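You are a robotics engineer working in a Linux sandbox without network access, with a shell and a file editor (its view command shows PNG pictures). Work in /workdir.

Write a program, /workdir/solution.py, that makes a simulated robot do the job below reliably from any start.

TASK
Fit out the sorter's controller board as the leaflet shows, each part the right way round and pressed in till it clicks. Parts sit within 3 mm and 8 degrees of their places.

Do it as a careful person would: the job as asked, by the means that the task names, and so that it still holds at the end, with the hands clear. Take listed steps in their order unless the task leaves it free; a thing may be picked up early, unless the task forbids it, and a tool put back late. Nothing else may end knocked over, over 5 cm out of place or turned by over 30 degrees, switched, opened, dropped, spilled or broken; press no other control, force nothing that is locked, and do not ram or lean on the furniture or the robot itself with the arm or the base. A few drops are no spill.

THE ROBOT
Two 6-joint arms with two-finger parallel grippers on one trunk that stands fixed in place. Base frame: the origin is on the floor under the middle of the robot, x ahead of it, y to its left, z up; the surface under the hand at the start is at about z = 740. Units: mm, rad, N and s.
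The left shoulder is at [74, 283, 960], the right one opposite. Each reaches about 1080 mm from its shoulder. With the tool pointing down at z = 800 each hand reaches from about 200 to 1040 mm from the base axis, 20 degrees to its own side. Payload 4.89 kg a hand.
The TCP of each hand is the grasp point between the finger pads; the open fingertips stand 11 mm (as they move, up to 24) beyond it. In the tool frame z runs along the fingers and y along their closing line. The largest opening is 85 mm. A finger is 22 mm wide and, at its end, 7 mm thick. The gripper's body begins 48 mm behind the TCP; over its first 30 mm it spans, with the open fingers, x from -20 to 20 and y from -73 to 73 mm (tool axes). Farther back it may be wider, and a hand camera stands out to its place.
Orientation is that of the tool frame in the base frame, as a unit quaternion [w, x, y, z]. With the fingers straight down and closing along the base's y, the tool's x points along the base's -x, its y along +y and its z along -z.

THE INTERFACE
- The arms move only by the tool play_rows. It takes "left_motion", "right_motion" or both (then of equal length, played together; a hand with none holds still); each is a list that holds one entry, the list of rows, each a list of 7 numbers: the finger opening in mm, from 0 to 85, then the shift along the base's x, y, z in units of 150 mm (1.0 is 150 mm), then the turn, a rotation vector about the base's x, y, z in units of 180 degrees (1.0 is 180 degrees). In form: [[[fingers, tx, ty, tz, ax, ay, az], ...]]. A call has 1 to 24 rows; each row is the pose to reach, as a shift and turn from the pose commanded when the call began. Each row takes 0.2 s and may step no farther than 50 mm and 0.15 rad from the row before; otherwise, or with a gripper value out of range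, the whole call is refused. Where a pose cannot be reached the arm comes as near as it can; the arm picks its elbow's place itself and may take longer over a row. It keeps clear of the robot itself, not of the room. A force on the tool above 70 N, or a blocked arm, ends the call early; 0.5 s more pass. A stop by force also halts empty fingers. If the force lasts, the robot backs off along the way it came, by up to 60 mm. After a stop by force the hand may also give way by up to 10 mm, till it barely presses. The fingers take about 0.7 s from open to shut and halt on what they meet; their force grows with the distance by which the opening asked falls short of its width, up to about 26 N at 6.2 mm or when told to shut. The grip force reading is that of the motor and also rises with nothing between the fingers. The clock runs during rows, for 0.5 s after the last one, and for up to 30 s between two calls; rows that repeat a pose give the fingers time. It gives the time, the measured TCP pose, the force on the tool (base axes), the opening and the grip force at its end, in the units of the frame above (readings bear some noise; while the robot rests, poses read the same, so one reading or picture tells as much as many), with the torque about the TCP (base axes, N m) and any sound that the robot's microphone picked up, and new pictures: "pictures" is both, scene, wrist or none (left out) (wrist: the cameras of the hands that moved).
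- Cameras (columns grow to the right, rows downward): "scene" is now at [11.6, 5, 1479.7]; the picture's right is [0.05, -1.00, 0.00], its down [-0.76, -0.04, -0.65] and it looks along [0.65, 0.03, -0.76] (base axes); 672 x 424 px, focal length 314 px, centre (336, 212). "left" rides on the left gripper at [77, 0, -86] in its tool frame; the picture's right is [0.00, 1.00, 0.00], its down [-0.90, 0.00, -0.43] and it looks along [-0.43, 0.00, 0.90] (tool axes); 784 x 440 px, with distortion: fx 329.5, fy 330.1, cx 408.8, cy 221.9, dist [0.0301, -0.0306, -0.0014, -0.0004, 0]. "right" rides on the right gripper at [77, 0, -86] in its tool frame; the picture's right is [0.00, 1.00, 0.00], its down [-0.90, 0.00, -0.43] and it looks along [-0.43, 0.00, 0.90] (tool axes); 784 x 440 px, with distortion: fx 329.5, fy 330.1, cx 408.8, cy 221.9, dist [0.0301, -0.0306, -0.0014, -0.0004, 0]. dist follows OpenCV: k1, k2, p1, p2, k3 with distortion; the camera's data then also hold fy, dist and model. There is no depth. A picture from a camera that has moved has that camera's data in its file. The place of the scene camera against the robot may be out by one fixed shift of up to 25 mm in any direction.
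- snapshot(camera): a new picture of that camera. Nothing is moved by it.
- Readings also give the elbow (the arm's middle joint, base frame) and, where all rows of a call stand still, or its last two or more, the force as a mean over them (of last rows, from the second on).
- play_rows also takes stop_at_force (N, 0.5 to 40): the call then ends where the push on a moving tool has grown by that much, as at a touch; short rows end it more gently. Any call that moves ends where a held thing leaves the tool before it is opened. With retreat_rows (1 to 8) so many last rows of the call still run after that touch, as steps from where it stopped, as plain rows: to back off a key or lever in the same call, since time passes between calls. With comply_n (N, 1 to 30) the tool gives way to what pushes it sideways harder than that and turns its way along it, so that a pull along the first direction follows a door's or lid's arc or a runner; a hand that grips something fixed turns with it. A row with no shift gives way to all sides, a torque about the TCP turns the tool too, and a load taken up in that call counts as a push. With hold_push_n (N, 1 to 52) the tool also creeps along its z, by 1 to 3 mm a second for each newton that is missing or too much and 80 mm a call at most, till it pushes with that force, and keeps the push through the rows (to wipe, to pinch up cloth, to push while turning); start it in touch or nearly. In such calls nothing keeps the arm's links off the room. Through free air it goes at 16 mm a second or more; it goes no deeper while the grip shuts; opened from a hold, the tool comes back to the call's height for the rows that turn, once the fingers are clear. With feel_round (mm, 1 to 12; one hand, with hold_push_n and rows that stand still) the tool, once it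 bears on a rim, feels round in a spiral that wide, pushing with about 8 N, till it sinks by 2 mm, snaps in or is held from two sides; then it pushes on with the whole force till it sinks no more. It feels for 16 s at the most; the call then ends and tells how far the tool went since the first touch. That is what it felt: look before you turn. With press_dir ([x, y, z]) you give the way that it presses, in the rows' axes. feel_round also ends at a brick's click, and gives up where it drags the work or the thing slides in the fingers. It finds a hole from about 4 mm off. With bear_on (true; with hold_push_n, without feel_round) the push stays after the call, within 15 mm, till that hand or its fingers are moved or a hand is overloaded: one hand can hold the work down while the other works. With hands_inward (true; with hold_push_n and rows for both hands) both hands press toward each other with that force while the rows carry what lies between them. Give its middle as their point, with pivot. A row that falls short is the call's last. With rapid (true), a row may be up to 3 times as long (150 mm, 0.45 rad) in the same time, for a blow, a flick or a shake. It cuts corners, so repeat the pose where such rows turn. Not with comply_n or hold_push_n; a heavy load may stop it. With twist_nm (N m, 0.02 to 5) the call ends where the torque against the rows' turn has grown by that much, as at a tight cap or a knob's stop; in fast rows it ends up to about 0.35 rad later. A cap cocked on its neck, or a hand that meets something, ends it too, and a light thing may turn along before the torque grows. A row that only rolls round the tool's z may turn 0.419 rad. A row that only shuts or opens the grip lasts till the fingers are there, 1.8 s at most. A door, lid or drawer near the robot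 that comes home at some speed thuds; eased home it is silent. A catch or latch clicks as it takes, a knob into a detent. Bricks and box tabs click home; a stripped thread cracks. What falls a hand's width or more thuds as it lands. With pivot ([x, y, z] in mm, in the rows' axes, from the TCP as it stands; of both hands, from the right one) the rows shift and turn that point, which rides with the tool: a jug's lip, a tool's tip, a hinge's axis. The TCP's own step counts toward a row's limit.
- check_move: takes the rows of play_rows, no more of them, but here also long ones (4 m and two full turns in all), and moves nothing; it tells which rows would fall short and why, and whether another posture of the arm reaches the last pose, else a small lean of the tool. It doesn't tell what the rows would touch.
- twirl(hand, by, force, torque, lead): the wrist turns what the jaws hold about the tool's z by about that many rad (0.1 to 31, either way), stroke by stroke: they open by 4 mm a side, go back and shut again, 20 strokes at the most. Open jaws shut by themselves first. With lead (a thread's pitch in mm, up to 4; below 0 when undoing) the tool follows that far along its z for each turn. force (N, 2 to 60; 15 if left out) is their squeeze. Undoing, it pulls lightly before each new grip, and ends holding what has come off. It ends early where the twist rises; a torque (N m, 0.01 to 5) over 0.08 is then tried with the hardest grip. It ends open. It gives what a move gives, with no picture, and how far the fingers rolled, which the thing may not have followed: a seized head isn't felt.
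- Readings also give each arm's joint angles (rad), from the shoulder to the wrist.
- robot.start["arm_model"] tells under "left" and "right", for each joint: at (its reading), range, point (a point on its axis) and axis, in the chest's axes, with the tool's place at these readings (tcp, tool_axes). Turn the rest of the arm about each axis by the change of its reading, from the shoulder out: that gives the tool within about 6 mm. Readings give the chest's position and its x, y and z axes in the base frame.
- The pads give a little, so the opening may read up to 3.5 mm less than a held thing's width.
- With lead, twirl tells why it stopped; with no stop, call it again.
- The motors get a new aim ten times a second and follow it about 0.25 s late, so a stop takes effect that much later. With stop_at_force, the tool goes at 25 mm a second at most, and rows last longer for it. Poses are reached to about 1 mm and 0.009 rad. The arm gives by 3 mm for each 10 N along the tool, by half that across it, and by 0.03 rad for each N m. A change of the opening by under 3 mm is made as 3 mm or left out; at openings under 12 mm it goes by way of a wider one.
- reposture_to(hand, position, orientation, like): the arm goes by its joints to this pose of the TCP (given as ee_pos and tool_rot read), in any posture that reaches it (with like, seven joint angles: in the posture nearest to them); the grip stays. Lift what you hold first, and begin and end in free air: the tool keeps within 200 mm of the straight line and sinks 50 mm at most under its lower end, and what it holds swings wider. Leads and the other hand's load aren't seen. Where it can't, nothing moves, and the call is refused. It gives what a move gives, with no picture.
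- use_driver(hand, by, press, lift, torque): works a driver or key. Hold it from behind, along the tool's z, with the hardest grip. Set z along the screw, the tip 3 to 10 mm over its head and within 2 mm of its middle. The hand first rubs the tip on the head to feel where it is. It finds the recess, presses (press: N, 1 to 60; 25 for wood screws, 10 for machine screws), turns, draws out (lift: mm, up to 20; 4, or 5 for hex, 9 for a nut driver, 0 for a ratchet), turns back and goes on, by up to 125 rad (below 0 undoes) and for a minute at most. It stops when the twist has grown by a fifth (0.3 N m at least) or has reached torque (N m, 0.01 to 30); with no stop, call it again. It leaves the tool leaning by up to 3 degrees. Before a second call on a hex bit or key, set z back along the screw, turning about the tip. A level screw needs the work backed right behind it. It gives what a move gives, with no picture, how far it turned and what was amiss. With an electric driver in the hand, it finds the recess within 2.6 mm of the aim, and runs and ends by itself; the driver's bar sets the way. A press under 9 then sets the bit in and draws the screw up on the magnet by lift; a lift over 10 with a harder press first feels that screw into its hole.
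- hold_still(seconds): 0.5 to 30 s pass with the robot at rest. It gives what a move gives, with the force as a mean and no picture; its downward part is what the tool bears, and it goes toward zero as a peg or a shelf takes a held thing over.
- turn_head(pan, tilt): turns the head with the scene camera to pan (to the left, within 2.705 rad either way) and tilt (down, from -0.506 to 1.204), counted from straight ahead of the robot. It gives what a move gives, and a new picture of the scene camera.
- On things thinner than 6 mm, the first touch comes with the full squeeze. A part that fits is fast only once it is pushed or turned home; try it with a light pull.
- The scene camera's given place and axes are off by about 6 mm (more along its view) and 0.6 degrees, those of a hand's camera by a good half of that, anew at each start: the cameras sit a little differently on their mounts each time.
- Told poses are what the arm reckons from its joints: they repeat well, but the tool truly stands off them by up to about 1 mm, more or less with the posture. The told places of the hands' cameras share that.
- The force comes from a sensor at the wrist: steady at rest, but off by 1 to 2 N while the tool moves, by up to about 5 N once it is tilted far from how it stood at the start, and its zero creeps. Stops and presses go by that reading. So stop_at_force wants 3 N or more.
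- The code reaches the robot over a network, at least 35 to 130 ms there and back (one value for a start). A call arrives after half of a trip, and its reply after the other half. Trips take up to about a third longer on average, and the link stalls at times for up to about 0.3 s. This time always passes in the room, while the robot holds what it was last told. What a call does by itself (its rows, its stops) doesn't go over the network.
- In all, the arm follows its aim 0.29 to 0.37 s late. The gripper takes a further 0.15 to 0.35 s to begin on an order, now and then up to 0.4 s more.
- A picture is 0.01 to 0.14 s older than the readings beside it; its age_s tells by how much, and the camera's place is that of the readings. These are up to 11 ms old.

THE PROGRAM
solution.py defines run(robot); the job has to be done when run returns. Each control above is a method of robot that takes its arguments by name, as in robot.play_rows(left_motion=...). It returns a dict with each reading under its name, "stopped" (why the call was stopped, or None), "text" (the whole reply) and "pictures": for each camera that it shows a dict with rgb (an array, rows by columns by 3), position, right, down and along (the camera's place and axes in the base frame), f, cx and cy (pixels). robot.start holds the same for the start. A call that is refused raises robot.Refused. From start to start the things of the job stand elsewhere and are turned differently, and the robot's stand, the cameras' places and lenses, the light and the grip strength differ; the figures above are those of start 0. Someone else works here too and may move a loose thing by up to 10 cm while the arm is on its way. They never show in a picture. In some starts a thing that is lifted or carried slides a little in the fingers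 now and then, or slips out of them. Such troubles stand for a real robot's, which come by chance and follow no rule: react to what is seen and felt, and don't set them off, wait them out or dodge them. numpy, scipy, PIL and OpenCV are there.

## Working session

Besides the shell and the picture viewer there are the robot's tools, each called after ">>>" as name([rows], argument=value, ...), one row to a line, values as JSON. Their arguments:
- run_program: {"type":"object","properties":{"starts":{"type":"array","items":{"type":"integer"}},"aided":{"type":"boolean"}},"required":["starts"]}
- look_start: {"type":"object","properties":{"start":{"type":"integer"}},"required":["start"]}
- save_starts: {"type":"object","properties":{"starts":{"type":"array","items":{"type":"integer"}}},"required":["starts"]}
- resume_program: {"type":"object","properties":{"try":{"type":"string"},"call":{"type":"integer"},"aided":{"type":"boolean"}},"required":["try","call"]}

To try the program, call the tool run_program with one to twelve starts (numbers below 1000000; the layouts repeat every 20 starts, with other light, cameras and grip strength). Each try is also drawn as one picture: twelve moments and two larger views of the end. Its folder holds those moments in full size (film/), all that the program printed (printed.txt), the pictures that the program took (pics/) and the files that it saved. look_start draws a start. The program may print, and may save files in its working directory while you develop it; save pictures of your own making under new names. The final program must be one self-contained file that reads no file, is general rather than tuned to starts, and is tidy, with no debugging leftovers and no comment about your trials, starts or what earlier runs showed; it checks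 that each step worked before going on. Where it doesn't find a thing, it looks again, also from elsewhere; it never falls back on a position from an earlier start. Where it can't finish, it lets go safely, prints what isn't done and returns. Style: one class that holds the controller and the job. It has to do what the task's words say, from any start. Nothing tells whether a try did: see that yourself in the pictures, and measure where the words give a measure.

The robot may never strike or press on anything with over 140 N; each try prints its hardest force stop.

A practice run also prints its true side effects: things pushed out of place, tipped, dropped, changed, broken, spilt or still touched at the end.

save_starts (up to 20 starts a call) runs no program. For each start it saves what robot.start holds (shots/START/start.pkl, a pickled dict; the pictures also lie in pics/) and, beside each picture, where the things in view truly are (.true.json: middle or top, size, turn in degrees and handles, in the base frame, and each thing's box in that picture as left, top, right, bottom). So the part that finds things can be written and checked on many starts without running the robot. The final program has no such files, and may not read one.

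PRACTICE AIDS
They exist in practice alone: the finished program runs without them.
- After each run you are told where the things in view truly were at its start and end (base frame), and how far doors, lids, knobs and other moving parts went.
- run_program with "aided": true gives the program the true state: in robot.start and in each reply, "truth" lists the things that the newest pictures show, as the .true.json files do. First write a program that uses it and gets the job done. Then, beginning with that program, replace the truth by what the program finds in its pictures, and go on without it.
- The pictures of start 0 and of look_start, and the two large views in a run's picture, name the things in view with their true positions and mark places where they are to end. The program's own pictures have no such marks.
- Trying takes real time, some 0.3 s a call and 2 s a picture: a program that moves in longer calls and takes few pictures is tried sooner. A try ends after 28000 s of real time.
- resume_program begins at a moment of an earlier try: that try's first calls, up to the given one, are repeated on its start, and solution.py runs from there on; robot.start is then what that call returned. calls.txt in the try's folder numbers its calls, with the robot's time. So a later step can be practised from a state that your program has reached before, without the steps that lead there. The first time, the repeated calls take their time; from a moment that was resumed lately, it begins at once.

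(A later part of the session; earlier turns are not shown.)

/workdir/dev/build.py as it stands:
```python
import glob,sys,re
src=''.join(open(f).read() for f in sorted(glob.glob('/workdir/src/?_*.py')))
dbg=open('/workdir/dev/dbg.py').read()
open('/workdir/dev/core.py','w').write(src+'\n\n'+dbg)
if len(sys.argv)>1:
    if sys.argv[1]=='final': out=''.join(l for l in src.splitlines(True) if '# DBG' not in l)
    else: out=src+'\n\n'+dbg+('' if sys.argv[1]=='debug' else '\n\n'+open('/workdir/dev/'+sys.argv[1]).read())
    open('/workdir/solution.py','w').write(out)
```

```bash
cd /workdir; cat src/f_job.py
```

```text
# ---------------------------------------------------------------- the controller and the job

CRUISE = 105.0
DOWN = turn('z', 90) @ TOP
BOARD_LOOKS = [(260, 0, 25), (190, -65, 45), (190, 0, -5), (190, 65, 45), (175, 0, 55)]
SIDE_LOOKS = [(280, -90, 0), (300, 30, -65), (280, 130, 0), (300, 30, 65), (300, 20, 0)]
CLOSE_LOOKS = [(-80, 60), (0, 0), (80, 60)]
MEETING = (0, -190)


class GiveUp(Exception):
    """The step at hand can't be done as it was planned."""


class BoardFitter:
    """Poses are in the kit's frame, as each arm reckons it; only aim, kit and tool are in the base frame."""

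    def __init__(self, robot):
        self.robot, self.reply = robot, robot.start
        self.aim = {hand: self.tool(hand) for hand in HANDS}
        self.gap = {hand: min(85.0, self.width(hand)) for hand in HANDS}
        self.told_mount = {hand: inverse(self.tool(hand)) @ make_view(robot.start['pictures'][hand]).pose
                           for hand in HANDS}
        self.mount = dict(self.told_mount)
        self.kit = {hand: shift(650, 0, 748) @ turn('z', -90) for hand in HANDS}
        self.tint = {hand: np.zeros(2) for hand in HANDS}
        self.board = np.eye(4)
        self.held, self.loose, self.felt, self.done = {}, [], [], set()
        self.clicked = False

    # ------------------------------------------------------------ moving

    def tool(self, hand):
        w, x, y, z = self.reply[hand + '_tool_rot']
        return frame(Rotation.from_quat([x, y, z, w]).as_matrix(), self.reply[hand + '_ee_pos'])

    def width(self, hand):
        return self.reply[hand + '_width']

    def reached(self, hand):
        return inverse(self.kit[hand]) @ self.tool(hand)

    def aimed(self, hand):
        return inverse(self.kit[hand]) @ self.aim[hand]

    def play(self, tracks, rest=0, pictures=None, **options):
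        """Play each hand's rows of poses in the base frame; gives whether they ran to their end."""
        count = max(map(len, tracks.values())) + rest
        tracks = {hand: track + track[-1:] * (count - len(track)) for hand, track in tracks.items()}
        for first in range(0, count, 24):
            parts = {hand: [self.aim[hand]] + track[first:first + 24] for hand, track in tracks.items()}
            motions = {hand + '_motion': [[[float(self.gap[hand]), *((pose - part[0])[:3, 3] / 150).tolist(),
                                            *(step_of(pose @ inverse(part[0]))[3:] / math.pi).tolist()]
                                           for pose in part[1:]]] for hand, part in parts.items()}
            if pictures and first + 24 >= count:
                motions['pictures'] = pictures
            try:
                self.reply = self.robot.play_rows(**motions, **options)
            except self.robot.Refused as refusal:
                raise GiveUp(f'a move was refused: {refusal}') from refusal
            self.clicked |= bool(self.reply.get('heard')) and any(word in self.reply['heard'] for word in ('snap', 'click'))
            if self.reply['stopped'] or self.reply.get('heard'): dbg('   stop', self.reply['stopped'], 'heard', self.reply.get('heard'))  # DBG
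            for hand, part in parts.items():
                self.follow(hand, part if self.reply['stopped'] else part[-1:] * 2)
            self.check_held()
            if self.reply['stopped']:
                return False
        return True

    def follow(self, hand, track):
        """Keep track of the commanded pose, from which rows are counted: it lies on the track just played."""
        tool = self.tool(hand)
        nearest = []
        for a, b in zip(track, track[1:]):
            way = (b - a)[:3, 3]
            share = np.clip((tool - a)[:3, 3] @ way / (way @ way + 1e-9), 0, 1)
            nearest.append(frame((b if share > 0.5 else a)[:3, :3], a[:3, 3] + share * way))
        aim = min(nearest, key=lambda pose: np.dot(apart(pose, tool), (1, 1)))
        length, degrees = apart(aim, tool)
        loaded = not self.reply['stopped'] and np.linalg.norm(self.reply[hand + '_ft_force']) > 7
        share = 0 if loaded else 1 if length > 2.5 or degrees > 1.5 else 0.1
        self.aim[hand] = aim @ nudge(share * step_of(inverse(aim) @ tool))

    def check_held(self):
        for hand, held in list(self.held.items()):
            if self.width(hand) < max(1.5, held.width - 6):
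                del self.held[hand]
                below = frame(None, self.reached(hand)[:3, 3] * (1, 1, 0))
                self.loose.insert(0, SimpleNamespace(name=held.name, pose=below, quality=1.0))
                raise GiveUp(f'the {held.name} slipped out of the fingers')

    def line(self, hand, *legs):
        """Rows along straight legs, each a pose and the longest step towards it."""
        track = [self.aim[hand]]
        for pose, step in legs:
            track += glide(hand, track[-1], self.kit[hand] @ pose, step)
        return track[1:]

    def move(self, hand, *legs, **options):
        return self.play({hand: self.line(hand, *legs)}, **options)

    def set_fingers(self, hand, gap, **options):
        self.gap[hand] = gap
        self.play({hand: [self.aim[hand]]}, rest=1, **options)

    def clears_leaflet(self, pose, gap, margin):
        points = np.vstack([finger_shape(round(gap)).points[::5], WRIST.points])
        return distance(LEAFLET, apply(inverse(LEAFLET_POSE) @ pose, points)).min() > margin

    def can_reach(self, hand, pose, gap, margin=4.0):
        return reaches(hand, self.kit[hand] @ pose) and self.clears_leaflet(pose, gap, margin)

    def route(self, hand, goal):
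        """Rows that go up, across over everything on the table, and down to the goal."""
        start, kit = self.aimed(hand), self.kit[hand]
        gap = self.width(hand) if hand in self.held else max(self.width(hand), self.gap[hand])
        for height, back in itertools.product((CRUISE, 170, 240, 330), (0, 60)):
            over = [shift(0, -back, max(0, height - pose[2, 3])) @ pose for pose in (start, goal)]
            across = glide(hand, kit @ over[0], kit @ over[1], 45.0)
            if all(self.clears_leaflet(inverse(kit) @ pose, gap, 8.0) for pose in across[:-1]):
                up, down = (glide(hand, kit @ a, kit @ b, 45.0) if apart(a, b)[0] > 0.01 else []
                            for a, b in ((start, over[0]), (over[1], goal)))
                return up + across + down
        raise GiveUp('there is no way past the leaflet')

    def travel(self, goals, **options):
        """Bring each hand to its goal through free air."""
        for _ in range(3):
            arrived = self.play({hand: self.route(hand, goal) for hand, goal in goals.items()}, **options)
            if arrived and all(np.less(apart(self.reached(hand), goal), 3).all() for hand, goal in goals.items()):
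                return
            dbg('   short', {h: np.round(apart(self.reached(h), g), 1) for h, g in goals.items()}, self.reply['text'][:200])  # DBG
        raise GiveUp('a hand did not get where it was sent')

    def home(self, hand):
        return inverse(self.kit[hand]) @ shift(420, SIDE[hand] * 400, self.kit[hand][2, 3] + 200) @ TOP

    def send(self, hand, goal, **options):
        """Bring one hand to its goal and the other out of its way."""
        other = OTHER[hand]
        if apart(self.aimed(other), self.home(other))[0] > 20:
            if math.dist(self.aimed(other)[:2, 3], goal[:2, 3]) < 330 or SIDE[hand] * (self.aimed(other) - goal)[0, 3] < 100:
                self.travel({other: self.home(other)})
            else:
                return self.travel({other: self.home(other), hand: goal}, **options)
        return self.travel({hand: goal}, **options)

    # ------------------------------------------------------------ looking

    def view(self, hand, fingers=True):
        """The picture that this hand's camera took with the last move, less the leaflet and the hand's own fingers."""
        if hand not in (self.reply.get('pictures') or {}):
            raise GiveUp('a picture is missing')
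        view = make_view(self.reply['pictures'][hand])
        view.hand, view.tint = hand, self.tint[hand]
        view.tool = frame(view.pose[:3, :3] @ self.told_mount[hand][:3, :3].T, self.reply[hand + '_ee_pos'])
        view.pose = inverse(self.kit[hand]) @ view.tool @ self.mount[hand]
        if fingers:
            blank(view, finger_solids(self.width(hand)), view.pose @ inverse(self.mount[hand]))
        return view

    def held_view(self, hand):
        """The last picture for a look at what is held: only what lies behind the fingers is left out."""
        return past(self.view(hand, False), [(finger_shape(round(self.width(h))), self.reached(h)) for h in HANDS
                                             if h == hand or h in self.held])

    def vantage(self, hand, target, far, yaw=0, pitch=25.0, aside=(0, 0)):
        """A tool pose whose camera looks at target from that far, pitched from the vertical towards yaw
        and then shifted aside, or as near to that as the arm and the leaflet allow."""
        lean = math.degrees(math.acos(self.mount[hand][2, 2]))
        for share, more in sorted(itertools.product((1, 0.8, 0.6, 0.3, 0), range(0, 41, 8)),
                                  key=lambda choice: choice[1] - 40 * choice[0]):
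            pose = turn('z', share * yaw) @ turn('x', min(pitch + more, 60) - lean) @ DOWN
            camera = pose @ self.mount[hand]
            pose = shift(*(target - far * camera[:3, 2] - camera[:3, 3] + (aside[0], share * aside[1], 0))) @ pose
            pose[2, 3] = max(pose[2, 3], 90)
            if self.can_reach(hand, pose, self.gap[hand], 10.0):
                return pose
        raise GiveUp('a place to look at is out of reach')

    def find_kit(self):
        """Find the kit roughly with the head's camera, turning the head if need be."""
        picture = self.reply['pictures']['scene']
        for pan, tilt in ((0, 0.9), (0.45, 0.9), (-0.45, 0.9), (0, 0.6), (0, 0.9)):
            view = make_view(picture)
            kit, _ = match_kit(view, self.kit['left'], (360, 200), 320, 4, range(-40, 41, 4), [0])
            kit, score = match_kit(view, kit, (360, 200), 24, 4, range(-3, 4), [0])
            if score > 0.4:
                self.kit = {hand: kit for hand in HANDS}
                return
            self.travel({hand: self.home(hand) for hand in HANDS})
            self.reply = self.robot.turn_head(pan=pan, tilt=tilt)
            picture = self.reply['pictures']['scene']
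        raise GiveUp('the board was not found')

    def calibrate(self):
        """Each hand in turn looks at the board from all sides, while the other looks over its half of the table."""
        views = []
        for hand in HANDS:
            other, sightings = OTHER[hand], []
            for (far, yaw, pitch), (x, y, side_yaw) in zip(BOARD_LOOKS, SIDE_LOOKS):
                self.travel({hand: self.vantage(hand, (0, 0, BOARD_TOP), far, yaw, pitch),
                             other: self.vantage(other, (SIDE[hand] * x, y, 0), 280, side_yaw)}, rest=1, pictures='wrist')
                view = self.view(hand)
                views += [view, self.view(other)]
                seen, share = sight_board(view, np.eye(4), 20 if sightings else 60)
                if share > 0.45:
                    sightings.append((view.tool, inverse(view.pose) @ seen))
                    self.kit[hand] = self.kit[hand] @ seen
            if len(sightings) < 4:
                raise GiveUp('the board could not be measured')
            self.mount[hand], self.kit[hand] = solve_mount(sightings, self.mount[hand])
            if hand == HANDS[0]:
                self.kit[other] = self.kit[hand]
        for view in views:
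            view.pose = inverse(self.kit[view.hand]) @ view.tool @ self.mount[view.hand]
            blank(view, LEAFLET.solids, LEAFLET_POSE)
        for hand in HANDS:
            self.tint[hand][:] = measure_tint([view for view in views if view.hand == hand])
        return views

    def wanted(self):
        return [name for index, (name, _, _) in enumerate(PLACES) if index not in self.done]

    def find_loose(self, wanted, views, centre, half, tries):
        """The parts in these views that are not yet fitted."""
        for view in views:
            blank(view, LEAFLET.solids, LEAFLET_POSE)
            for solids, pose in self.fitted():
                blank(view, solids, pose)
        return find_parts(wanted, views, np.array(centre), half, tries)

    def look_closely(self, hand, spot):
        views, self.gap[hand] = [], 40.0
        for aside in CLOSE_LOOKS[::1 if self.aimed(hand)[0, 3] < spot[0] else -1]:
            self.send(hand, self.vantage(hand, spot, 195, aside=aside), rest=1, pictures='wrist')
            views.append(self.view(hand))
        return views

    def survey(self):
        """Look over the whole table anew."""
        views = []
        for hand in HANDS:
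            self.gap[hand] = 85.0
            for x, y, yaw in ((330, -200, 0), (330, 20, 50), (330, 150, 0), (250, 20, -50), (70, 130, 0), (60, -30, 0), (90, -260, 0)):
                self.send(hand, self.vantage(hand, (-SIDE[hand] * x, y, 0), 290, SIDE[hand] * yaw), rest=1, pictures='wrist')
                views.append(self.view(hand))
        self.loose = self.find_loose(self.wanted(), views, (0, -20), (480, 340), 30)

    def locate(self, name):
        """Look closely where such a part was seen last, then around there, then all over the table."""
        for least in (0.42, 0.3):
            for _ in range(4):
                known = [part for part in self.loose if part.name == name]
                if not known:
                    break
                spot = middle_of(max(known, key=lambda part: part.quality))
                views = self.look_closely('left' if spot[0] < 0 else 'right', spot)
                near = self.find_loose(self.wanted(), views, spot, 60, 2)
                self.loose = [part for part in self.loose if np.abs(middle_of(part) - spot)[:2].max() > 52]
                found = [part for part in near if part.name == name and part.quality > least]
                self.loose += [part for part in near if part.name != name or part.quality > least]
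                dbg('  near', np.round(spot), [(p.name, round(p.quality, 2), np.round(middle_of(p)).tolist()) for p in near]); show('loc', views, near[:0] + found[:1] or near[:1], spot)  # DBG
                found = [part for part in found if math.dist(middle_of(part), spot) < 40]
                if found:
                    return found[0]
                self.loose += [part for part in self.find_loose([name], views, spot, 140, 6)
                               if np.abs(middle_of(part) - spot)[:2].max() > 52 and part.quality > least]
            if least > 0.3:
                self.survey()
        raise GiveUp(f'no {name} was found')

    # ------------------------------------------------------------ planning

    def seat(self, index):
        _, x, y = PLACES[index]
        return self.board @ shift(x, y, SOCKET_TOP + (KNOB_RISE if PLACES[index][0] == 'knob' else 0))
< truncated lines 280-344 >
...60]:
                take = self.can_pick(hand, part.pose, give) and self.best_take(hand, give, takes)[0]
                if take:
                    plans.append((worth, 'hand over', hand, part.pose, give, take))
                    break
            grip = next((way for grip in picking for way in both_ways(grip) if self.can_pick(hand, part.pose, way)), None)
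            if grip:
                plans.append((grip.hold + nearer[hand] - 20, 'lay down', hand, part.pose, grip, None))
        if not plans:
            raise GiveUp(f'the fingers have no room at the {part.name}')
        _, way, hand, pose, grip, take = max(plans, key=lambda plan: plan[0])
        return SimpleNamespace(way=way, hand=hand, pose=pose, grip=grip, take=take)

    # ------------------------------------------------------------ handling

    def grasp(self, hand, name, pose, grip):
        """Shut the fingers on a part at pose and check that they got it as planned."""
        self.set_fingers(hand, 0.0)
        dbg(f'  grasp {hand} width {self.width(hand):.1f} / {grip.width:.1f} F', self.reply[hand + '_ft_force'])  # DBG
        if not -2.8 < self.width(hand) - grip.width < 2.2:
            self.set_fingers(hand, grip.gap)
            self.move(hand, (self.aimed(hand) @ shift(0, 0, -45), 15))
            raise GiveUp(f'the fingers did not get the {name} as planned')
        tips = inverse(pose) @ self.reached(hand) @ shift(0, 0, tip_depth(grip.width))
        tips[:3, 3] -= grip.tips[:3, 1] * (grip.tips[:3, 1] @ (tips - grip.tips)[:3, 3])
        self.held[hand] = changed(grip, name=name, tips=frame(grip.tips[:3, :3], tips[:3, 3]))

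    def pick(self, part, plan):
        hand, grip, name = plan.hand, plan.grip, part.name
        self.gap[hand] = grip.gap
        self.send(hand, plan.pose @ tool_of(grip) @ shift(0, 0, -45), rest=1, pictures='wrist')
        seen = judged(name, plan.pose, patches_at(middle_of(part), [self.view(hand)]) or [make_patch(self.view(hand), middle_of(part))],
                      np.repeat([0.7, 0.015], 3))
        dbg(f'  pre {seen.quality:.2f}', np.round(middle_of(seen) - middle_of(part), 1)); show('pre', [self.view(hand)], [seen])  # DBG
        if seen.quality < 0.2:
            raise GiveUp(f'the {name} has moved')
        pose = shift(*(middle_of(seen) - middle_of(part)) * (1, 1, 0)) @ plan.pose
        tool = pose @ tool_of(grip)
        feel = 2.0 if grip.room < 1.2 and 'fuse' in name else 0.0
        arrived = self.move(hand, (tool @ shift(0, 0, -7), 5), (tool @ shift(0, 0, feel), 1.5), rest=1, stop_at_force=5)
        short = -(inverse(tool) @ self.reached(hand))[2, 3]
        dbg(f'  down arrived {arrived} short {short:.1f} room {grip.room:.1f} F', self.reply[hand + '_ft_force'])  # DBG
        if not arrived and short > (2.0 if 'fuse' in name else 3.5):
            tips = apply(self.reached(hand), [(0, side * (grip.gap + PAD_THICKNESS) / 2, tip_depth(grip.gap)) for side in (-1, 1)])
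            self.felt += [rod(x, y, 5, TABLE, z) for x, y, z in tips]
            self.move(hand, (tool @ shift(0, 0, -45), 15))
            raise GiveUp(f'something is in the way at the {name}')
        if not arrived or feel:
            self.move(hand, (tool @ shift(0, 0, -short - 0.7), 5))
        self.grasp(hand, name, pose, grip)
        self.loose = [other for other in self.loose if other is not part]
        self.move(hand, (shift(0, 0, 12) @ self.aimed(hand), 6), (shift(0, 0, 40) @ self.aimed(hand), 28))

    def measure_held(self, hand, views, flips, names=()):
        """Bring the grip on a held part up to date from these pictures; gives whether they showed it well."""
        held, tool = self.held[hand], self.reached(hand)
        guess = tool @ inverse(tool_of(held))
        seen = max((find_held(name, guess, tool, views, flips) for name in {held.name, *names}), key=lambda part: part.score)
        dbg(f'  held {hand} {seen.name} q {seen.quality:.2f} moved', np.round(step_of(inverse(guess) @ seen.pose) * (1, 1, 1, 57.3, 57.3, 57.3), 1)); show('held', views, [seen])  # DBG
        if seen.quality < 0.2:
            return False
        self.held[hand] = changed(held, name=seen.name, tips=inverse(seen.pose) @ tool @ shift(0, 0, tip_depth(held.width)))
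        return True

    def hand_over(self, giver, take, index):
        """Pass a part to the other hand, which takes it by its top."""
        taker, name = OTHER[giver], PLACES[index][0]
        meeting = self.meeting(giver, self.held[giver], take)
        self.gap[taker] = take.gap
        self.travel({giver: meeting @ tool_of(self.held[giver]), taker: meeting @ tool_of(take) @ shift(0, 0, -150)})
        for _ in range(3):
            self.play({giver: self.line(giver, (meeting @ tool_of(self.held[giver]), 45)),
                       taker: self.line(taker, (meeting @ tool_of(take) @ shift(0, 0, -45), 45))}, rest=1, pictures='wrist')
            if not self.measure_held(giver, [self.held_view(hand) for hand in HANDS], True):
                raise GiveUp(f'the {name} could not be made out in the fingers')
            pose = self.reached(giver) @ inverse(tool_of(self.held[giver]))
            takes = sorted(few(self.pressing_grips(taker, index)),
                           key=lambda grip: apart(pose @ grip.tips, self.aimed(taker))[1] > 60)
            take, meeting = self.best_take(giver, self.held[giver], takes)
            if take is None:
                raise GiveUp(f'the {name} lies badly in the fingers')
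            if apart(pose @ tool_of(take), self.aimed(taker))[1] < 25:
                break
            self.move(taker, (self.aimed(taker) @ shift(0, 0, -105), 45))
            self.play({giver: self.line(giver, (meeting @ tool_of(self.held[giver]), 45)),
                       taker: self.line(taker, (meeting @ tool_of(take) @ shift(0, 0, -150), 45))})
        else:
            raise GiveUp(f'the {name} keeps turning in the fingers')
        tool, self.gap[taker] = pose @ tool_of(take), take.gap
        self.move(taker, (tool @ shift(0, 0, -26), 15))
        arrived = self.move(taker, (tool @ shift(0, 0, -6), 5), (tool, 2), rest=1, stop_at_force=5)
        dbg('  take', arrived, np.round(take.tips[:3, 3], 1), np.round(step_of(inverse(tool) @ self.reached(taker))[:3], 1))  # DBG
        if apart(tool, self.reached(taker))[0] > 3.5:
            self.move(taker, (tool @ shift(0, 0, -45), 15))
            raise GiveUp(f'the other hand did not get round the {name}')
        self.grasp(taker, name, pose, take)
        give = self.held.pop(giver)
        self.set_fingers(giver, give.width + 8)
        self.play({giver: self.line(giver, (self.aimed(giver) @ shift(0, 0, -24), 12), (self.aimed(giver) @ shift(0, 0, -42), 18)),
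                   taker: [self.aim[taker]]}, rest=1, pictures='wrist')
        self.measure_held(taker, [self.held_view(hand) for hand in HANDS], True)

    def inspect(self, hand):
        """Show a part that is held by its top to the other hand's camera, which sees its pins from the side."""
        held, other = self.held[hand], OTHER[hand]
        for side in sorted((1, -1), key=lambda side: side):
            looking = changed(held, tips=frame(held.tips[:3, :3], (0, 0, 0)) @ turn('z', 90 * side) @ turn('y', -90) @ shift(0, 0, -40))
            meeting = self.meeting(other, looking, held)
            if meeting is not None:
                break
        else:
            raise GiveUp(f'the {held.name} cannot be shown to the other camera')
        self.gap[other] = 50.0
        self.travel({hand: meeting @ tool_of(held), other: meeting @ tool_of(looking) @ shift(0, 0, -110)})
        self.play({hand: [self.aim[hand]], other: self.line(other, (meeting @ tool_of(looking), 45))}, rest=1, pictures='wrist')
        if not self.measure_held(hand, [self.held_view(h) for h in HANDS], True):
            raise GiveUp(f'the {held.name} could not be made out in the fingers')

    def part_company(self):
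        """Draw an empty hand back from the one that holds a part."""
        for hand in HANDS:
            if hand not in self.held and math.dist(*(self.aimed(h)[:3, 3] for h in HANDS)) < 150:
                self.move(hand, (self.aimed(hand) @ shift(0, 0, -110), 45))

    def lay_down(self, hand):
        """Lay a held part on the bare table in front of the mat."""
        held = self.held[hand]
        others = [middle_of(part)[:2] for part in self.loose] + [np.array([1e4, 0])]
        spots = sorted(((-SIDE[hand] * x, y) for x in (70, 140, 0, 210) for y in (-215, -170)),
                       key=lambda spot: -min(90, *(math.dist(spot, other) for other in others)))
        tool = shift(*spots[0], 0) @ DOWN
        pose = tool @ inverse(tool_of(held))
        lowest = min(apply(pose, SHAPES[held.name].corners)[:, 2].min(), -tip_depth(held.width))
        tool = shift(0, 0, TABLE - lowest) @ tool
        self.send(hand, shift(0, 0, 20) @ tool)
        self.move(hand, (shift(0, 0, 6) @ tool, 5), (shift(0, 0, -2) @ tool, 1.5), stop_at_force=4)
        self.loose.insert(0, SimpleNamespace(name=held.name, pose=self.reached(hand) @ inverse(tool_of(held)), quality=1.0))
        del self.held[hand]
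        self.set_fingers(hand, held.width + 12)
        self.move(hand, (shift(0, 0, 45) @ self.aimed(hand), 15))

    def take_aim(self, hand, index):
        """Hold the part over its socket, and measure both in one picture."""
        self.part_company()
        self.send(hand, self.seat(index) @ shift(0, 0, 30) @ tool_of(self.held[hand]), rest=1, pictures='wrist')
        held, tool = self.held[hand], self.reached(hand)
        guess = tool @ inverse(tool_of(held))
        view = past(self.view(hand), [(SHAPES[PLACES[i][0]], self.seat(i)) for i in self.done] + [(SHAPES[held.name], guess)])
        board, share = fit_edges(BOARD, self.board, [view], (4, 3, 2, 1.5), (1.5, 1.5, 0.3, 0.001, 0.001, 0.01))
        seen = find_held(held.name, guess, tool, [self.held_view(hand)], False)
        near = judged(held.name, guess, [make_patch(self.held_view(hand), apply(guess, SHAPES[held.name].middle))], np.repeat([0.5, 0.012], 3))
        dbg(f'  aim board {share:.2f}', np.round(step_of(board)[[0, 1, 2, 5]] * (1, 1, 1, 57.3), 2), f'wide {seen.quality:.2f} {seen.score:.0f}', np.round(step_of(inverse(guess) @ seen.pose) * (1, 1, 1, 57.3, 57.3, 57.3), 1), f'near {near.quality:.2f} {near.score:.0f}', np.round(step_of(inverse(guess) @ near.pose) * (1, 1, 1, 57.3, 57.3, 57.3), 1)); show('aim', [self.view(hand)], [near])  # DBG
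        if share > 0.35:
            self.board = board
        if near.quality > 0.2:
            self.held[hand] = changed(held, tips=inverse(near.pose) @ tool @ shift(0, 0, tip_depth(held.width)))

    def press_in(self, hand, index):
        """Press the held part into its socket; gives whether it clicked."""
        held, seat = self.held[hand], self.seat(index)

        def at(z):
            return seat @ shift(0, 0, z) @ tool_of(held)

        def height():
            return (inverse(seat) @ self.reached(hand) @ inverse(tool_of(held)))[2, 3]

        self.clicked = False
        self.move(hand, (at(PIN + 6), 15), (at(PIN + 3), 3), rest=1)
        self.move(hand, (at(-1), 1.2), stop_at_force=14)
        dbg(f'  first {height():.1f} F', self.reply[hand + '_ft_force'], np.round((inverse(seat) @ self.reached(hand) @ inverse(tool_of(held)))[:2, 3], 1))  # DBG
        if height() > 4.5 and not self.clicked:
            self.move(hand, (at(height() + 1.5), 5))
            self.play({hand: [self.aim[hand]]}, rest=3, hold_push_n=24, feel_round=3)
            dbg(f'  felt {height():.1f} F', self.reply[hand + '_ft_force'], np.round((inverse(seat) @ self.reached(hand) @ inverse(tool_of(held)))[:2, 3], 1), self.reply['text'][:300])  # DBG
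            seat = seat @ shift(*(inverse(seat) @ self.reached(hand) @ inverse(tool_of(held)))[:2, 3], 0)
            self.aim[hand] = self.tool(hand)
        for z in (-6, -9, -12):
            if height() < 4.5 and (z == -6 or not self.clicked):
                self.move(hand, (at(z), 2), rest=1)
                dbg(f'  push {z} {height():.1f} F', self.reply[hand + '_ft_force'], self.clicked)  # DBG
        self.move(hand, (at(height() + 0.5), 4))
        return self.clicked

    def insert(self, hand, index):
        name = PLACES[index][0]
        for _ in range(3):
            self.take_aim(hand, index)
            if self.press_in(hand, index):
                break
            self.move(hand, (shift(0, 0, 12) @ self.aimed(hand), 4), (shift(0, 0, 40) @ self.aimed(hand), 28))
            self.inspect(hand)
        else:
            raise GiveUp(f'the {name} would not click in')
        held = self.held.pop(hand)
        self.set_fingers(hand, max(held.width + 6.5, 13))
        self.move(hand, (self.aimed(hand) @ shift(0, 0, -16), 8), (self.aimed(hand) @ shift(0, 0, -45), 30), rest=1, pictures='wrist')
        height, quality = height_in_socket(name, self.seat(index), [self.view(hand)])
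        dbg(f'  check height {height} q {quality:.2f}'); show('check', [self.view(hand)], [SimpleNamespace(name=name, pose=self.seat(index))])  # DBG
        self.done.add(index)

    # ------------------------------------------------------------ the job

    def recover(self):
        """Lay down whatever is held and get the hands clear."""
        if len(self.held) == 2:
            self.set_fingers('right', self.held.pop('right').width + 8)
        self.part_company()
        for hand in list(self.held):
            self.lay_down(hand)

    def fit(self, index):
        name = PLACES[index][0]
        part = self.locate(name)
        plan = self.plan(part, index)
        dbg(f'  plan {plan.way} {plan.hand} hold {plan.grip.hold:.1f} gap {plan.grip.gap:.0f} tips', np.round(plan.grip.tips[:3, 3], 1), np.round(plan.grip.tips[:3, 2], 2), plan.take and (round(plan.take.hold, 1), np.round(plan.take.tips[:3, 3], 1)))  # DBG
        self.pick(part, plan)
        if plan.way == 'lay down':
            self.lay_down(plan.hand)
        elif plan.way == 'hand over':
            self.hand_over(plan.hand, plan.take, index)
            self.insert(OTHER[plan.hand], index)
        else:
            self.inspect(plan.hand)
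            self.insert(plan.hand, index)

    def run(self):
        self.find_kit()
        self.loose = self.find_loose(self.wanted(), self.calibrate(), (0, 40), (470, 280), 24)
        for index, (name, _, _) in enumerate(PLACES):
            for _ in range(4):
                if index not in self.done:
                    dbg(f'== {index} {name} t={self.reply["clock"]:.0f}')  # DBG
                    try:
                        self.fit(index)
                    except GiveUp as trouble:
                        print(f'{name}: {trouble}')
                        self.recover()
        self.travel({hand: self.home(hand) for hand in HANDS})
        print('Not done:', self.wanted())


def run(robot):
    BoardFitter(robot).run()
```

```bash
cd /workdir; sed -n 275,350p src/f_job.py; ls dev runs; cat dev/ds.py
```

```text
    # ------------------------------------------------------------ planning

    def seat(self, index):
        _, x, y = PLACES[index]
        return self.board @ shift(x, y, SOCKET_TOP + (KNOB_RISE if PLACES[index][0] == 'knob' else 0))

    def fitted(self):
        return [(SOLIDS[PLACES[index][0]], self.seat(index)) for index in self.done]

    def terrain(self, centre, but=None):
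        """All that stands around centre, but for one loose part."""
        loose = [(SOLIDS[part.name], part.pose) for part in self.loose if part is not but and part.quality > 0.35]
        return make_terrain([([MAT] + HOLDER_SOLIDS + self.felt, np.eye(4)),
                             ([PLATE] + BOARD_SOLIDS + CAPACITORS, self.board), *self.fitted(), *loose], centre)

    def pressing_grips(self, hand, index, but=None):
        """The grips by which this hand can press a part into that place; the best first."""
        seat = self.seat(index)
        grips = with_room(top_grips(PLACES[index][0]), seat, self.terrain(seat[:3, 3], but), 1.5)
        reach = {}
        for grip in (way for grip in grips for way in both_ways(grip)):
            key = tuple(np.round(grip.tips[:3, :3], 2).ravel())
            if key not in reach:
                reach[key] = all(self.can_reach(hand, seat @ shift(0, 0, z) @ tool_of(grip), grip.gap) for z in (-8, 60))
            if reach[key]:
                yield grip

    def can_pick(self, hand, pose, grip):
        tool = pose @ tool_of(grip)
        return all(self.can_reach(hand, tool @ shift(0, 0, -back), grip.gap, 3.0) for back in (0, 45))

    def meeting(self, giver, give, take):
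        """Where a part is held for both hands to get at it with these grips, if there is such a pose."""
        for yaw in (0, 20, -20, 40, -40):
            pose = shift(*MEETING, 0) @ turn('z', yaw) @ meeting_turn(giver, give, take)
            tools = {giver: pose @ tool_of(give), OTHER[giver]: pose @ tool_of(take)}
            lift = max(75, 50 - min(apply(tool, WRIST.corners)[:, 2].min() for tool in tools.values()),
                       max(150 + 242 * tool[2, 2] - tool[2, 3] for tool in tools.values()))
            if all(self.can_reach(hand, shift(0, 0, lift) @ tool @ shift(0, 0, -back), 40)
                   for hand, tool in tools.items() for back in (0, 60)):
                return shift(0, 0, lift) @ pose
        return None

    def best_take(self, giver, give, takes):
        """The best of these grips that the other hand can get while giver holds the part, and where they meet."""
        for take, clear in zip(takes, fingers_clear(give, takes)):
            if clear and hands_clear(give, take):
                meeting = self.meeting(giver, give, take)
                if meeting is not None:
                    return take, meeting
        return None, None

    def plan(self, part, index):
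        """How to pick a part up: to press it in at once, to hand it over, or just to lay it down in the clear."""
        terrain, plans = self.terrain(middle_of(part), part), []
        pressing = {hand: list(self.pressing_grips(hand, index, part)) for hand in HANDS}
        nearer = {hand: -0.001 * SIDE[hand] * middle_of(part)[0] for hand in HANDS}
        for hand, twin in itertools.product(HANDS, twins(part.name) if part.pose[2, 2] > 0.6 else []):
            pose = part.pose @ twin
            grip = next((grip for grip in with_room(pressing[hand], pose, terrain, 0.8) if self.can_pick(hand, pose, grip)), None)
            if grip:
                facing = (pose @ grip.tips)[:3, 0] @ DOWN[:3, 0]
                plans.append((20 + grip.hold + nearer[hand] + 0.05 * facing, 'press', hand, pose, grip, None))
        picking = [] if plans else picking_grips(part.name, part.pose, terrain)
        for hand in HANDS:
            takes = few(pressing[OTHER[hand]])
            pairs = [(give.hold + 1.5 * takes[clear.argmax()].hold + 0.3 * (way.tips[2, 0] < 0) + nearer[hand], way)
                     for give in deepest(picking) if takes and give.tips[2, 2] > -0.35
                     for clear in [fingers_clear(give, takes)] if clear.any() for way in both_ways(give)]
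            for worth, give in sorted(pairs, key=lambda pair: -pair[0])[:60]:
                take = self.can_pick(hand, part.pose, give) and self.best_take(hand, give, takes)[0]
                if take:
                    plans.append((worth, 'hand over', hand, part.pose, give, take))
                    break
            grip = next((way for grip in picking for way in both_ways(grip) if self.can_pick(hand, part.pose, way)), None)
            if grip:
dev:
A0.pkl
A1.pkl
A10.pkl
A11.pkl
A12.pkl
A13.pkl
A14.pkl
A15.pkl
A16.pkl
A17.pkl
A18.pkl
A19.pkl
A2.pkl
A3.pkl
A4.pkl
A5.pkl
A6.pkl
A7.pkl
A8.pkl
A9.pkl
K0.pkl
R.pkl
__pycache__
ba0.py
ba1.pkl
ba1.py
base.py
board_p.pkl
board_p2.pkl
board_p3.pkl
board_views.pkl
build.py
cam.py
col.py
collect.py
core.py
dbg.py
ds.py
ex1.py
ex2.py
ex3.py
ex4.py
exb.py
fitboard.py
fitboard2.py
fitboard3.py
fitboard4.py
fitparts.py
geo.py
he.py
kit.py
models.py
mont.py
or1.py
or2.py
p1.py
p2.py
p3.py
p4.py
p5.py
p6.py
pv.py
q1.py
sheet.py
t1.py
t2.py
t3.py
util.py

runs:
002_start1
003_start0
004_start0
005_start0
006_start0
007_start0
008_start1
008_start2
009_start0
009_start10
009_start3
009_start4
009_start5
009_start6
009_start7
009_start8
009_start9
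010_start11
010_start12
010_start13
010_start14
010_start15
010_start16
010_start17
010_start18
010_start19
010_start4
import pickle,glob,sys
sys.path.insert(0,'/workdir/dev')
from core import *
def path(s):
    c=sorted(glob.glob(f'/workdir/runs/0[01][089]_start{s}/data.pkl')); return c[-1]
def unpack(d):
    v=SimpleNamespace(rgb=cv2.imdecode(d['png'],1),pose=d['pose'],focal=d['focal'],centre=d['centre'],lens=d['lens'],blockers=[],tint=np.zeros(2),slopes=None,hand=d['hand'],tool=d['tool'],gap=d['gap'],tag=d['tag'])
    v.free=np.ones(v.rgb.shape[:2],np.uint8); blank(v,finger_solids(v.gap),v.tool); return v
def short(n):
    return {'red driver board':'driver','processor board':'processor','display board':'display','black buzzer':'buzzer','white knob':'knob'}.get(n,n.replace(' terminal',''))
def load(s):
    d=pickle.load(open(path(s),'rb')); D=SimpleNamespace(**d); D.views=[unpack(v) for v in D.views]
    for t in D.truth: t['kind']=short(t['name'])
    return D
def crop(v,c,half=30,size=150):
    uv=project(v,np.array(c,float)); z=apply(inverse(v.pose),c)[2]; h=half*v.focal[0]/z
    M=np.array([[size/2/h,0,size/2-uv[0]*size/2/h],[0,size/2/h,size/2-uv[1]*size/2/h]])
    return cv2.warpAffine(v.rgb,M,(size,size),flags=cv2.INTER_CUBIC),M
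def prep(D):
    for v in D.views: v.pose=inverse(D.kit[v.hand])@v.pose; blank(v,LEAFLET.solids,LEAFLET_POSE)
    for t in D.truth: t['c']=apply(inverse(D.kit['left']),t['centre'])
    for h in HANDS:
        vs=[v for v in D.views if v.hand==h]; t=measure_tint([v for v in vs if v.tag=='survey'])
        for v in vs: v.tint=t
    return D
def draw(v,name,P,half=24,size=130,col=(255,255,0)):
    sh=SHAPES[name]; im,M=crop(v,apply(P,sh.middle),half*(1.5 if name in('processor','display') else 1),size)
    i=visible(sh,apply(inverse(P),v.pose[:3,3])); uv=project(v,apply(P,sh.points[i]))@M[:,:2].T+M[:,2]
    for u,w in np.round(uv).astype(int):
        if 0<=u<size and 0<=w<size: im[w,u]=col
    return im
```

View /workdir/start0/pics/000_scene.png

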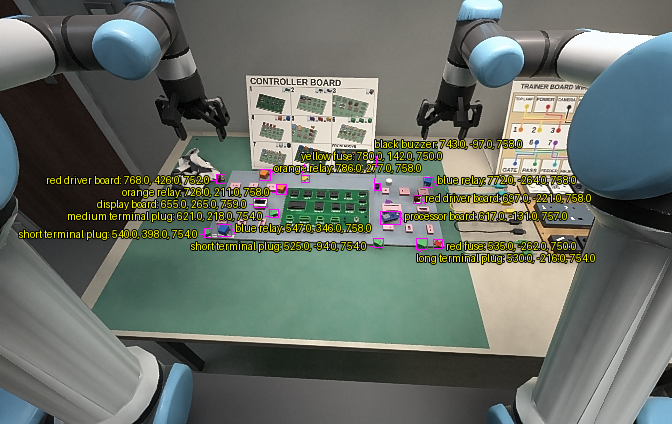

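```bash
cd /workdir; python dev/build.py; cd dev; OMP_NUM_THREADS=1 python -m cProfile -s cumtime q1.py 3 2>&1 | head -60
```

```text
3 display [-205.   10.   10.] press left h3.6 lean0 gap39 room2.1 [-0.   0.   3.5] cam-0 None 0.1s
3 processor [200.  10.  12.] press right h4.0 lean0 gap36 room2.1 [-0.   0.   2.8] cam-0 None 0.2s
3 driver [-353.  156.    2.] hand over left h2.8 lean0 gap29 room8.1 [ 0.   0.3 -5. ] cam-1 ('4.2', array([-0., -0., 11.]), array([-1.,  0.,  0.])) 7.7s
3 driver [298.  58.   9.] hand over right h2.9 lean1 gap31 room4.7 [ 0.   0.6 -4.7] cam-1 ('4.2', array([-0., -0., 11.]), array([-1.,  0.,  0.])) 6.5s
3 blue relay [-170.  135.    9.] hand over left h5.1 lean1 gap34 room1.9 [ 0.  -7.1  0.5] cam-1 ('5.2', array([-0. ,  0. , 12.9]), array([0., 1., 0.])) 16.5s
3 orange relay [-105.  124.    9.] hand over left h5.1 lean1 gap34 room1.9 [ 0.  -6.6  0.3] cam-1 ('5.2', array([-0. ,  0. , 13.9]), array([0., 1., 0.])) 15.8s
3 blue relay [ 232. -106.   10.] hand over right h4.8 lean1 gap34 room2.2 [0.  0.9 3.4] cam-1 ('5.0', array([-0. ,  0. , 15.9]), array([0., 1., 0.])) 18.1s
3 orange relay [-289.  -86.   10.] hand over left h4.5 lean1 gap34 room2.2 [0. 2. 2.] cam-1 ('5.1', array([-0. ,  0. , 14.9]), array([0., 1., 0.])) 19.1s
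3 yellow fuse [-333.  -39.    2.] lay down left h3.3 lean2 gap30 room0.8 [ 0.  -1.3  6.9] cam-1 None 1.8s
3 red fuse [299. 121.   2.] hand over right h2.4 lean1 gap29 room0.9 [ 0.  -0.1 -3.5] cam-1 ('4.3', array([-0.,  0., 10.]), array([0., 1., 0.])) 0.9s
3 purple fuse [185. -65.  15.] press right h5.1 lean0 gap16 room2.6 [0. 0. 2.] cam-0 None 0.2s
3 short plug [-278.   87.    5.] lay down left h4.1 lean2 gap33 room1.6 [ 1.5 -3.9  4.6] cam-0 None 2.3s
3 long plug [ 68. 157.   5.] hand over right h4.3 lean0 gap35 room1.8 [ 0.  -4.9 -4.4] cam1 ('5.1', array([-0. , -1.5,  8.3]), array([0., 1., 0.])) 11.8s
3 short plug [351. 102.   1.] hand over right h1.2 lean40 gap20 room0.6 [ 0.   2.9 -5.3] cam-1 ('4.6', array([-0. , -1.5,  9.3]), array([0., 1., 0.])) 6.7s
3 medium plug [-185.  -34.    6.] hand over left h3.0 lean1 gap26 room2.3 [ 0.  -3.4 -5.9] cam-1 ('5.2', array([-0. , -1.5,  7.3]), array([0., 1., 0.])) 6.0s
3 knob [129. 133.   7.] press right h3.6 lean1 gap30 room8.6 [-0.  0. 10.] cam-0 None 0.3s
3 buzzer [187. 112.   9.] press right h4.3 lean1 gap27 room7.4 [0. 0. 2.] cam-0 None 0.6s
Counter({'hand over': 10, 'press': 5, 'lay down': 2})
         4853116 function calls (4836613 primitive calls) in 115.283 seconds

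   Ordered by: cumulative time

   ncalls  tottime  percall  cumtime  percall filename:lineno(function)
    510/1    0.005    0.000  115.284  115.284 {built-in method builtins.exec}
        1    0.016    0.016  115.284  115.284 q1.py:1(<module>)
       17    0.060    0.004  114.630    6.743 core.py:1375(plan)
     2821    2.377    0.001  103.838    0.037 core.py:1004(fingers_clear)
    10576   19.956    0.002   95.797    0.009 core.py:177(distance)
    10576   58.526    0.006   58.526    0.006 {method 'reduceat' of 'numpy.ufunc' objects}
   102003   17.763    0.000   17.763    0.000 {method 'reduce' of 'numpy.ufunc' objects}
    22011    0.055    0.000   17.606    0.001 {method 'min' of 'numpy.ndarray' objects}
    22011    0.025    0.000   17.550    0.001 _methods.py:45(_amin)
     9213    7.682    0.001    8.401    0.001 core.py:932(finger_points)
       12    0.031    0.003    6.824    0.569 core.py:972(picking_grips)
      150    0.218    0.001    5.793    0.039 core.py:949(with_room)
      750    1.769    0.002    5.502    0.007 core.py:955(room)
      250    2.139    0.009    2.872    0.011 core.py:895(grips_along)
     6557    0.025    0.000    1.686    0.000 core.py:1338(pressing_grips)
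       71    0.003    0.000    1.392    0.020 __init__.py:1(<module>)
     4819    0.002    0.000    0.798    0.000 {built-in method builtins.all}
     5670    0.010    0.000    0.756    0.000 core.py:1160(can_reach)
       17    0.000    0.000    0.679    0.040 core.py:1366(best_take)
     5670    0.005    0.000    0.621    0.000 core.py:457(reaches)
     5670    0.087    0.000    0.616    0.000 core.py:444(posture)
    628/1    0.003    0.000    0.588    0.588 <frozen importlib._bootstrap>:1349(_find_and_load)
    626/1    0.002    0.000    0.588    0.588 <frozen importlib._bootstrap>:1304(_find_and_load_unlocked)
    599/1    0.002    0.000    0.588    0.588 <frozen importlib._bootstrap>:911(_load_unlocked)
    489/1    0.001    0.000    0.588    0.588 <frozen importlib._bootstrap_external>:1017(exec_module)
   1471/3    0.002    0.000    0.588    0.196 <frozen importlib._bootstrap>:480(_call_with_frames_removed)
        2    0.003    0.001    0.558    0.279 core.py:1(<module>)
     4056    0.009    0.000    0.544    0.000 core.py:1350(can_pick)
      216    0.000    0.000    0.533    0.002 {built-in method builtins.next}
     8278    0.009    0.000    0.507    0.000 core.py:1352(<genexpr>)
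    39521    0.500    0.000    0.500    0.000 {method 'astype' of 'numpy.ndarray' objects}
       55    0.003    0.000    0.476    0.009 core.py:1397(<genexpr>)
    11635    0.140    0.000    0.464    0.000 numeric.py:1556(cross)
       51    0.002    0.000    0.381    0.007 core.py:1332(terrain)
       51    0.036    0.001    0.376    0.007 core.py:938(make_terrain)
    61605    0.072    0.000    0.359    0.000 fromnumeric.py:51(_wrapfunc)
       13    0.004    0.000    0.352    0.027 core.py:988(top_grips)
```

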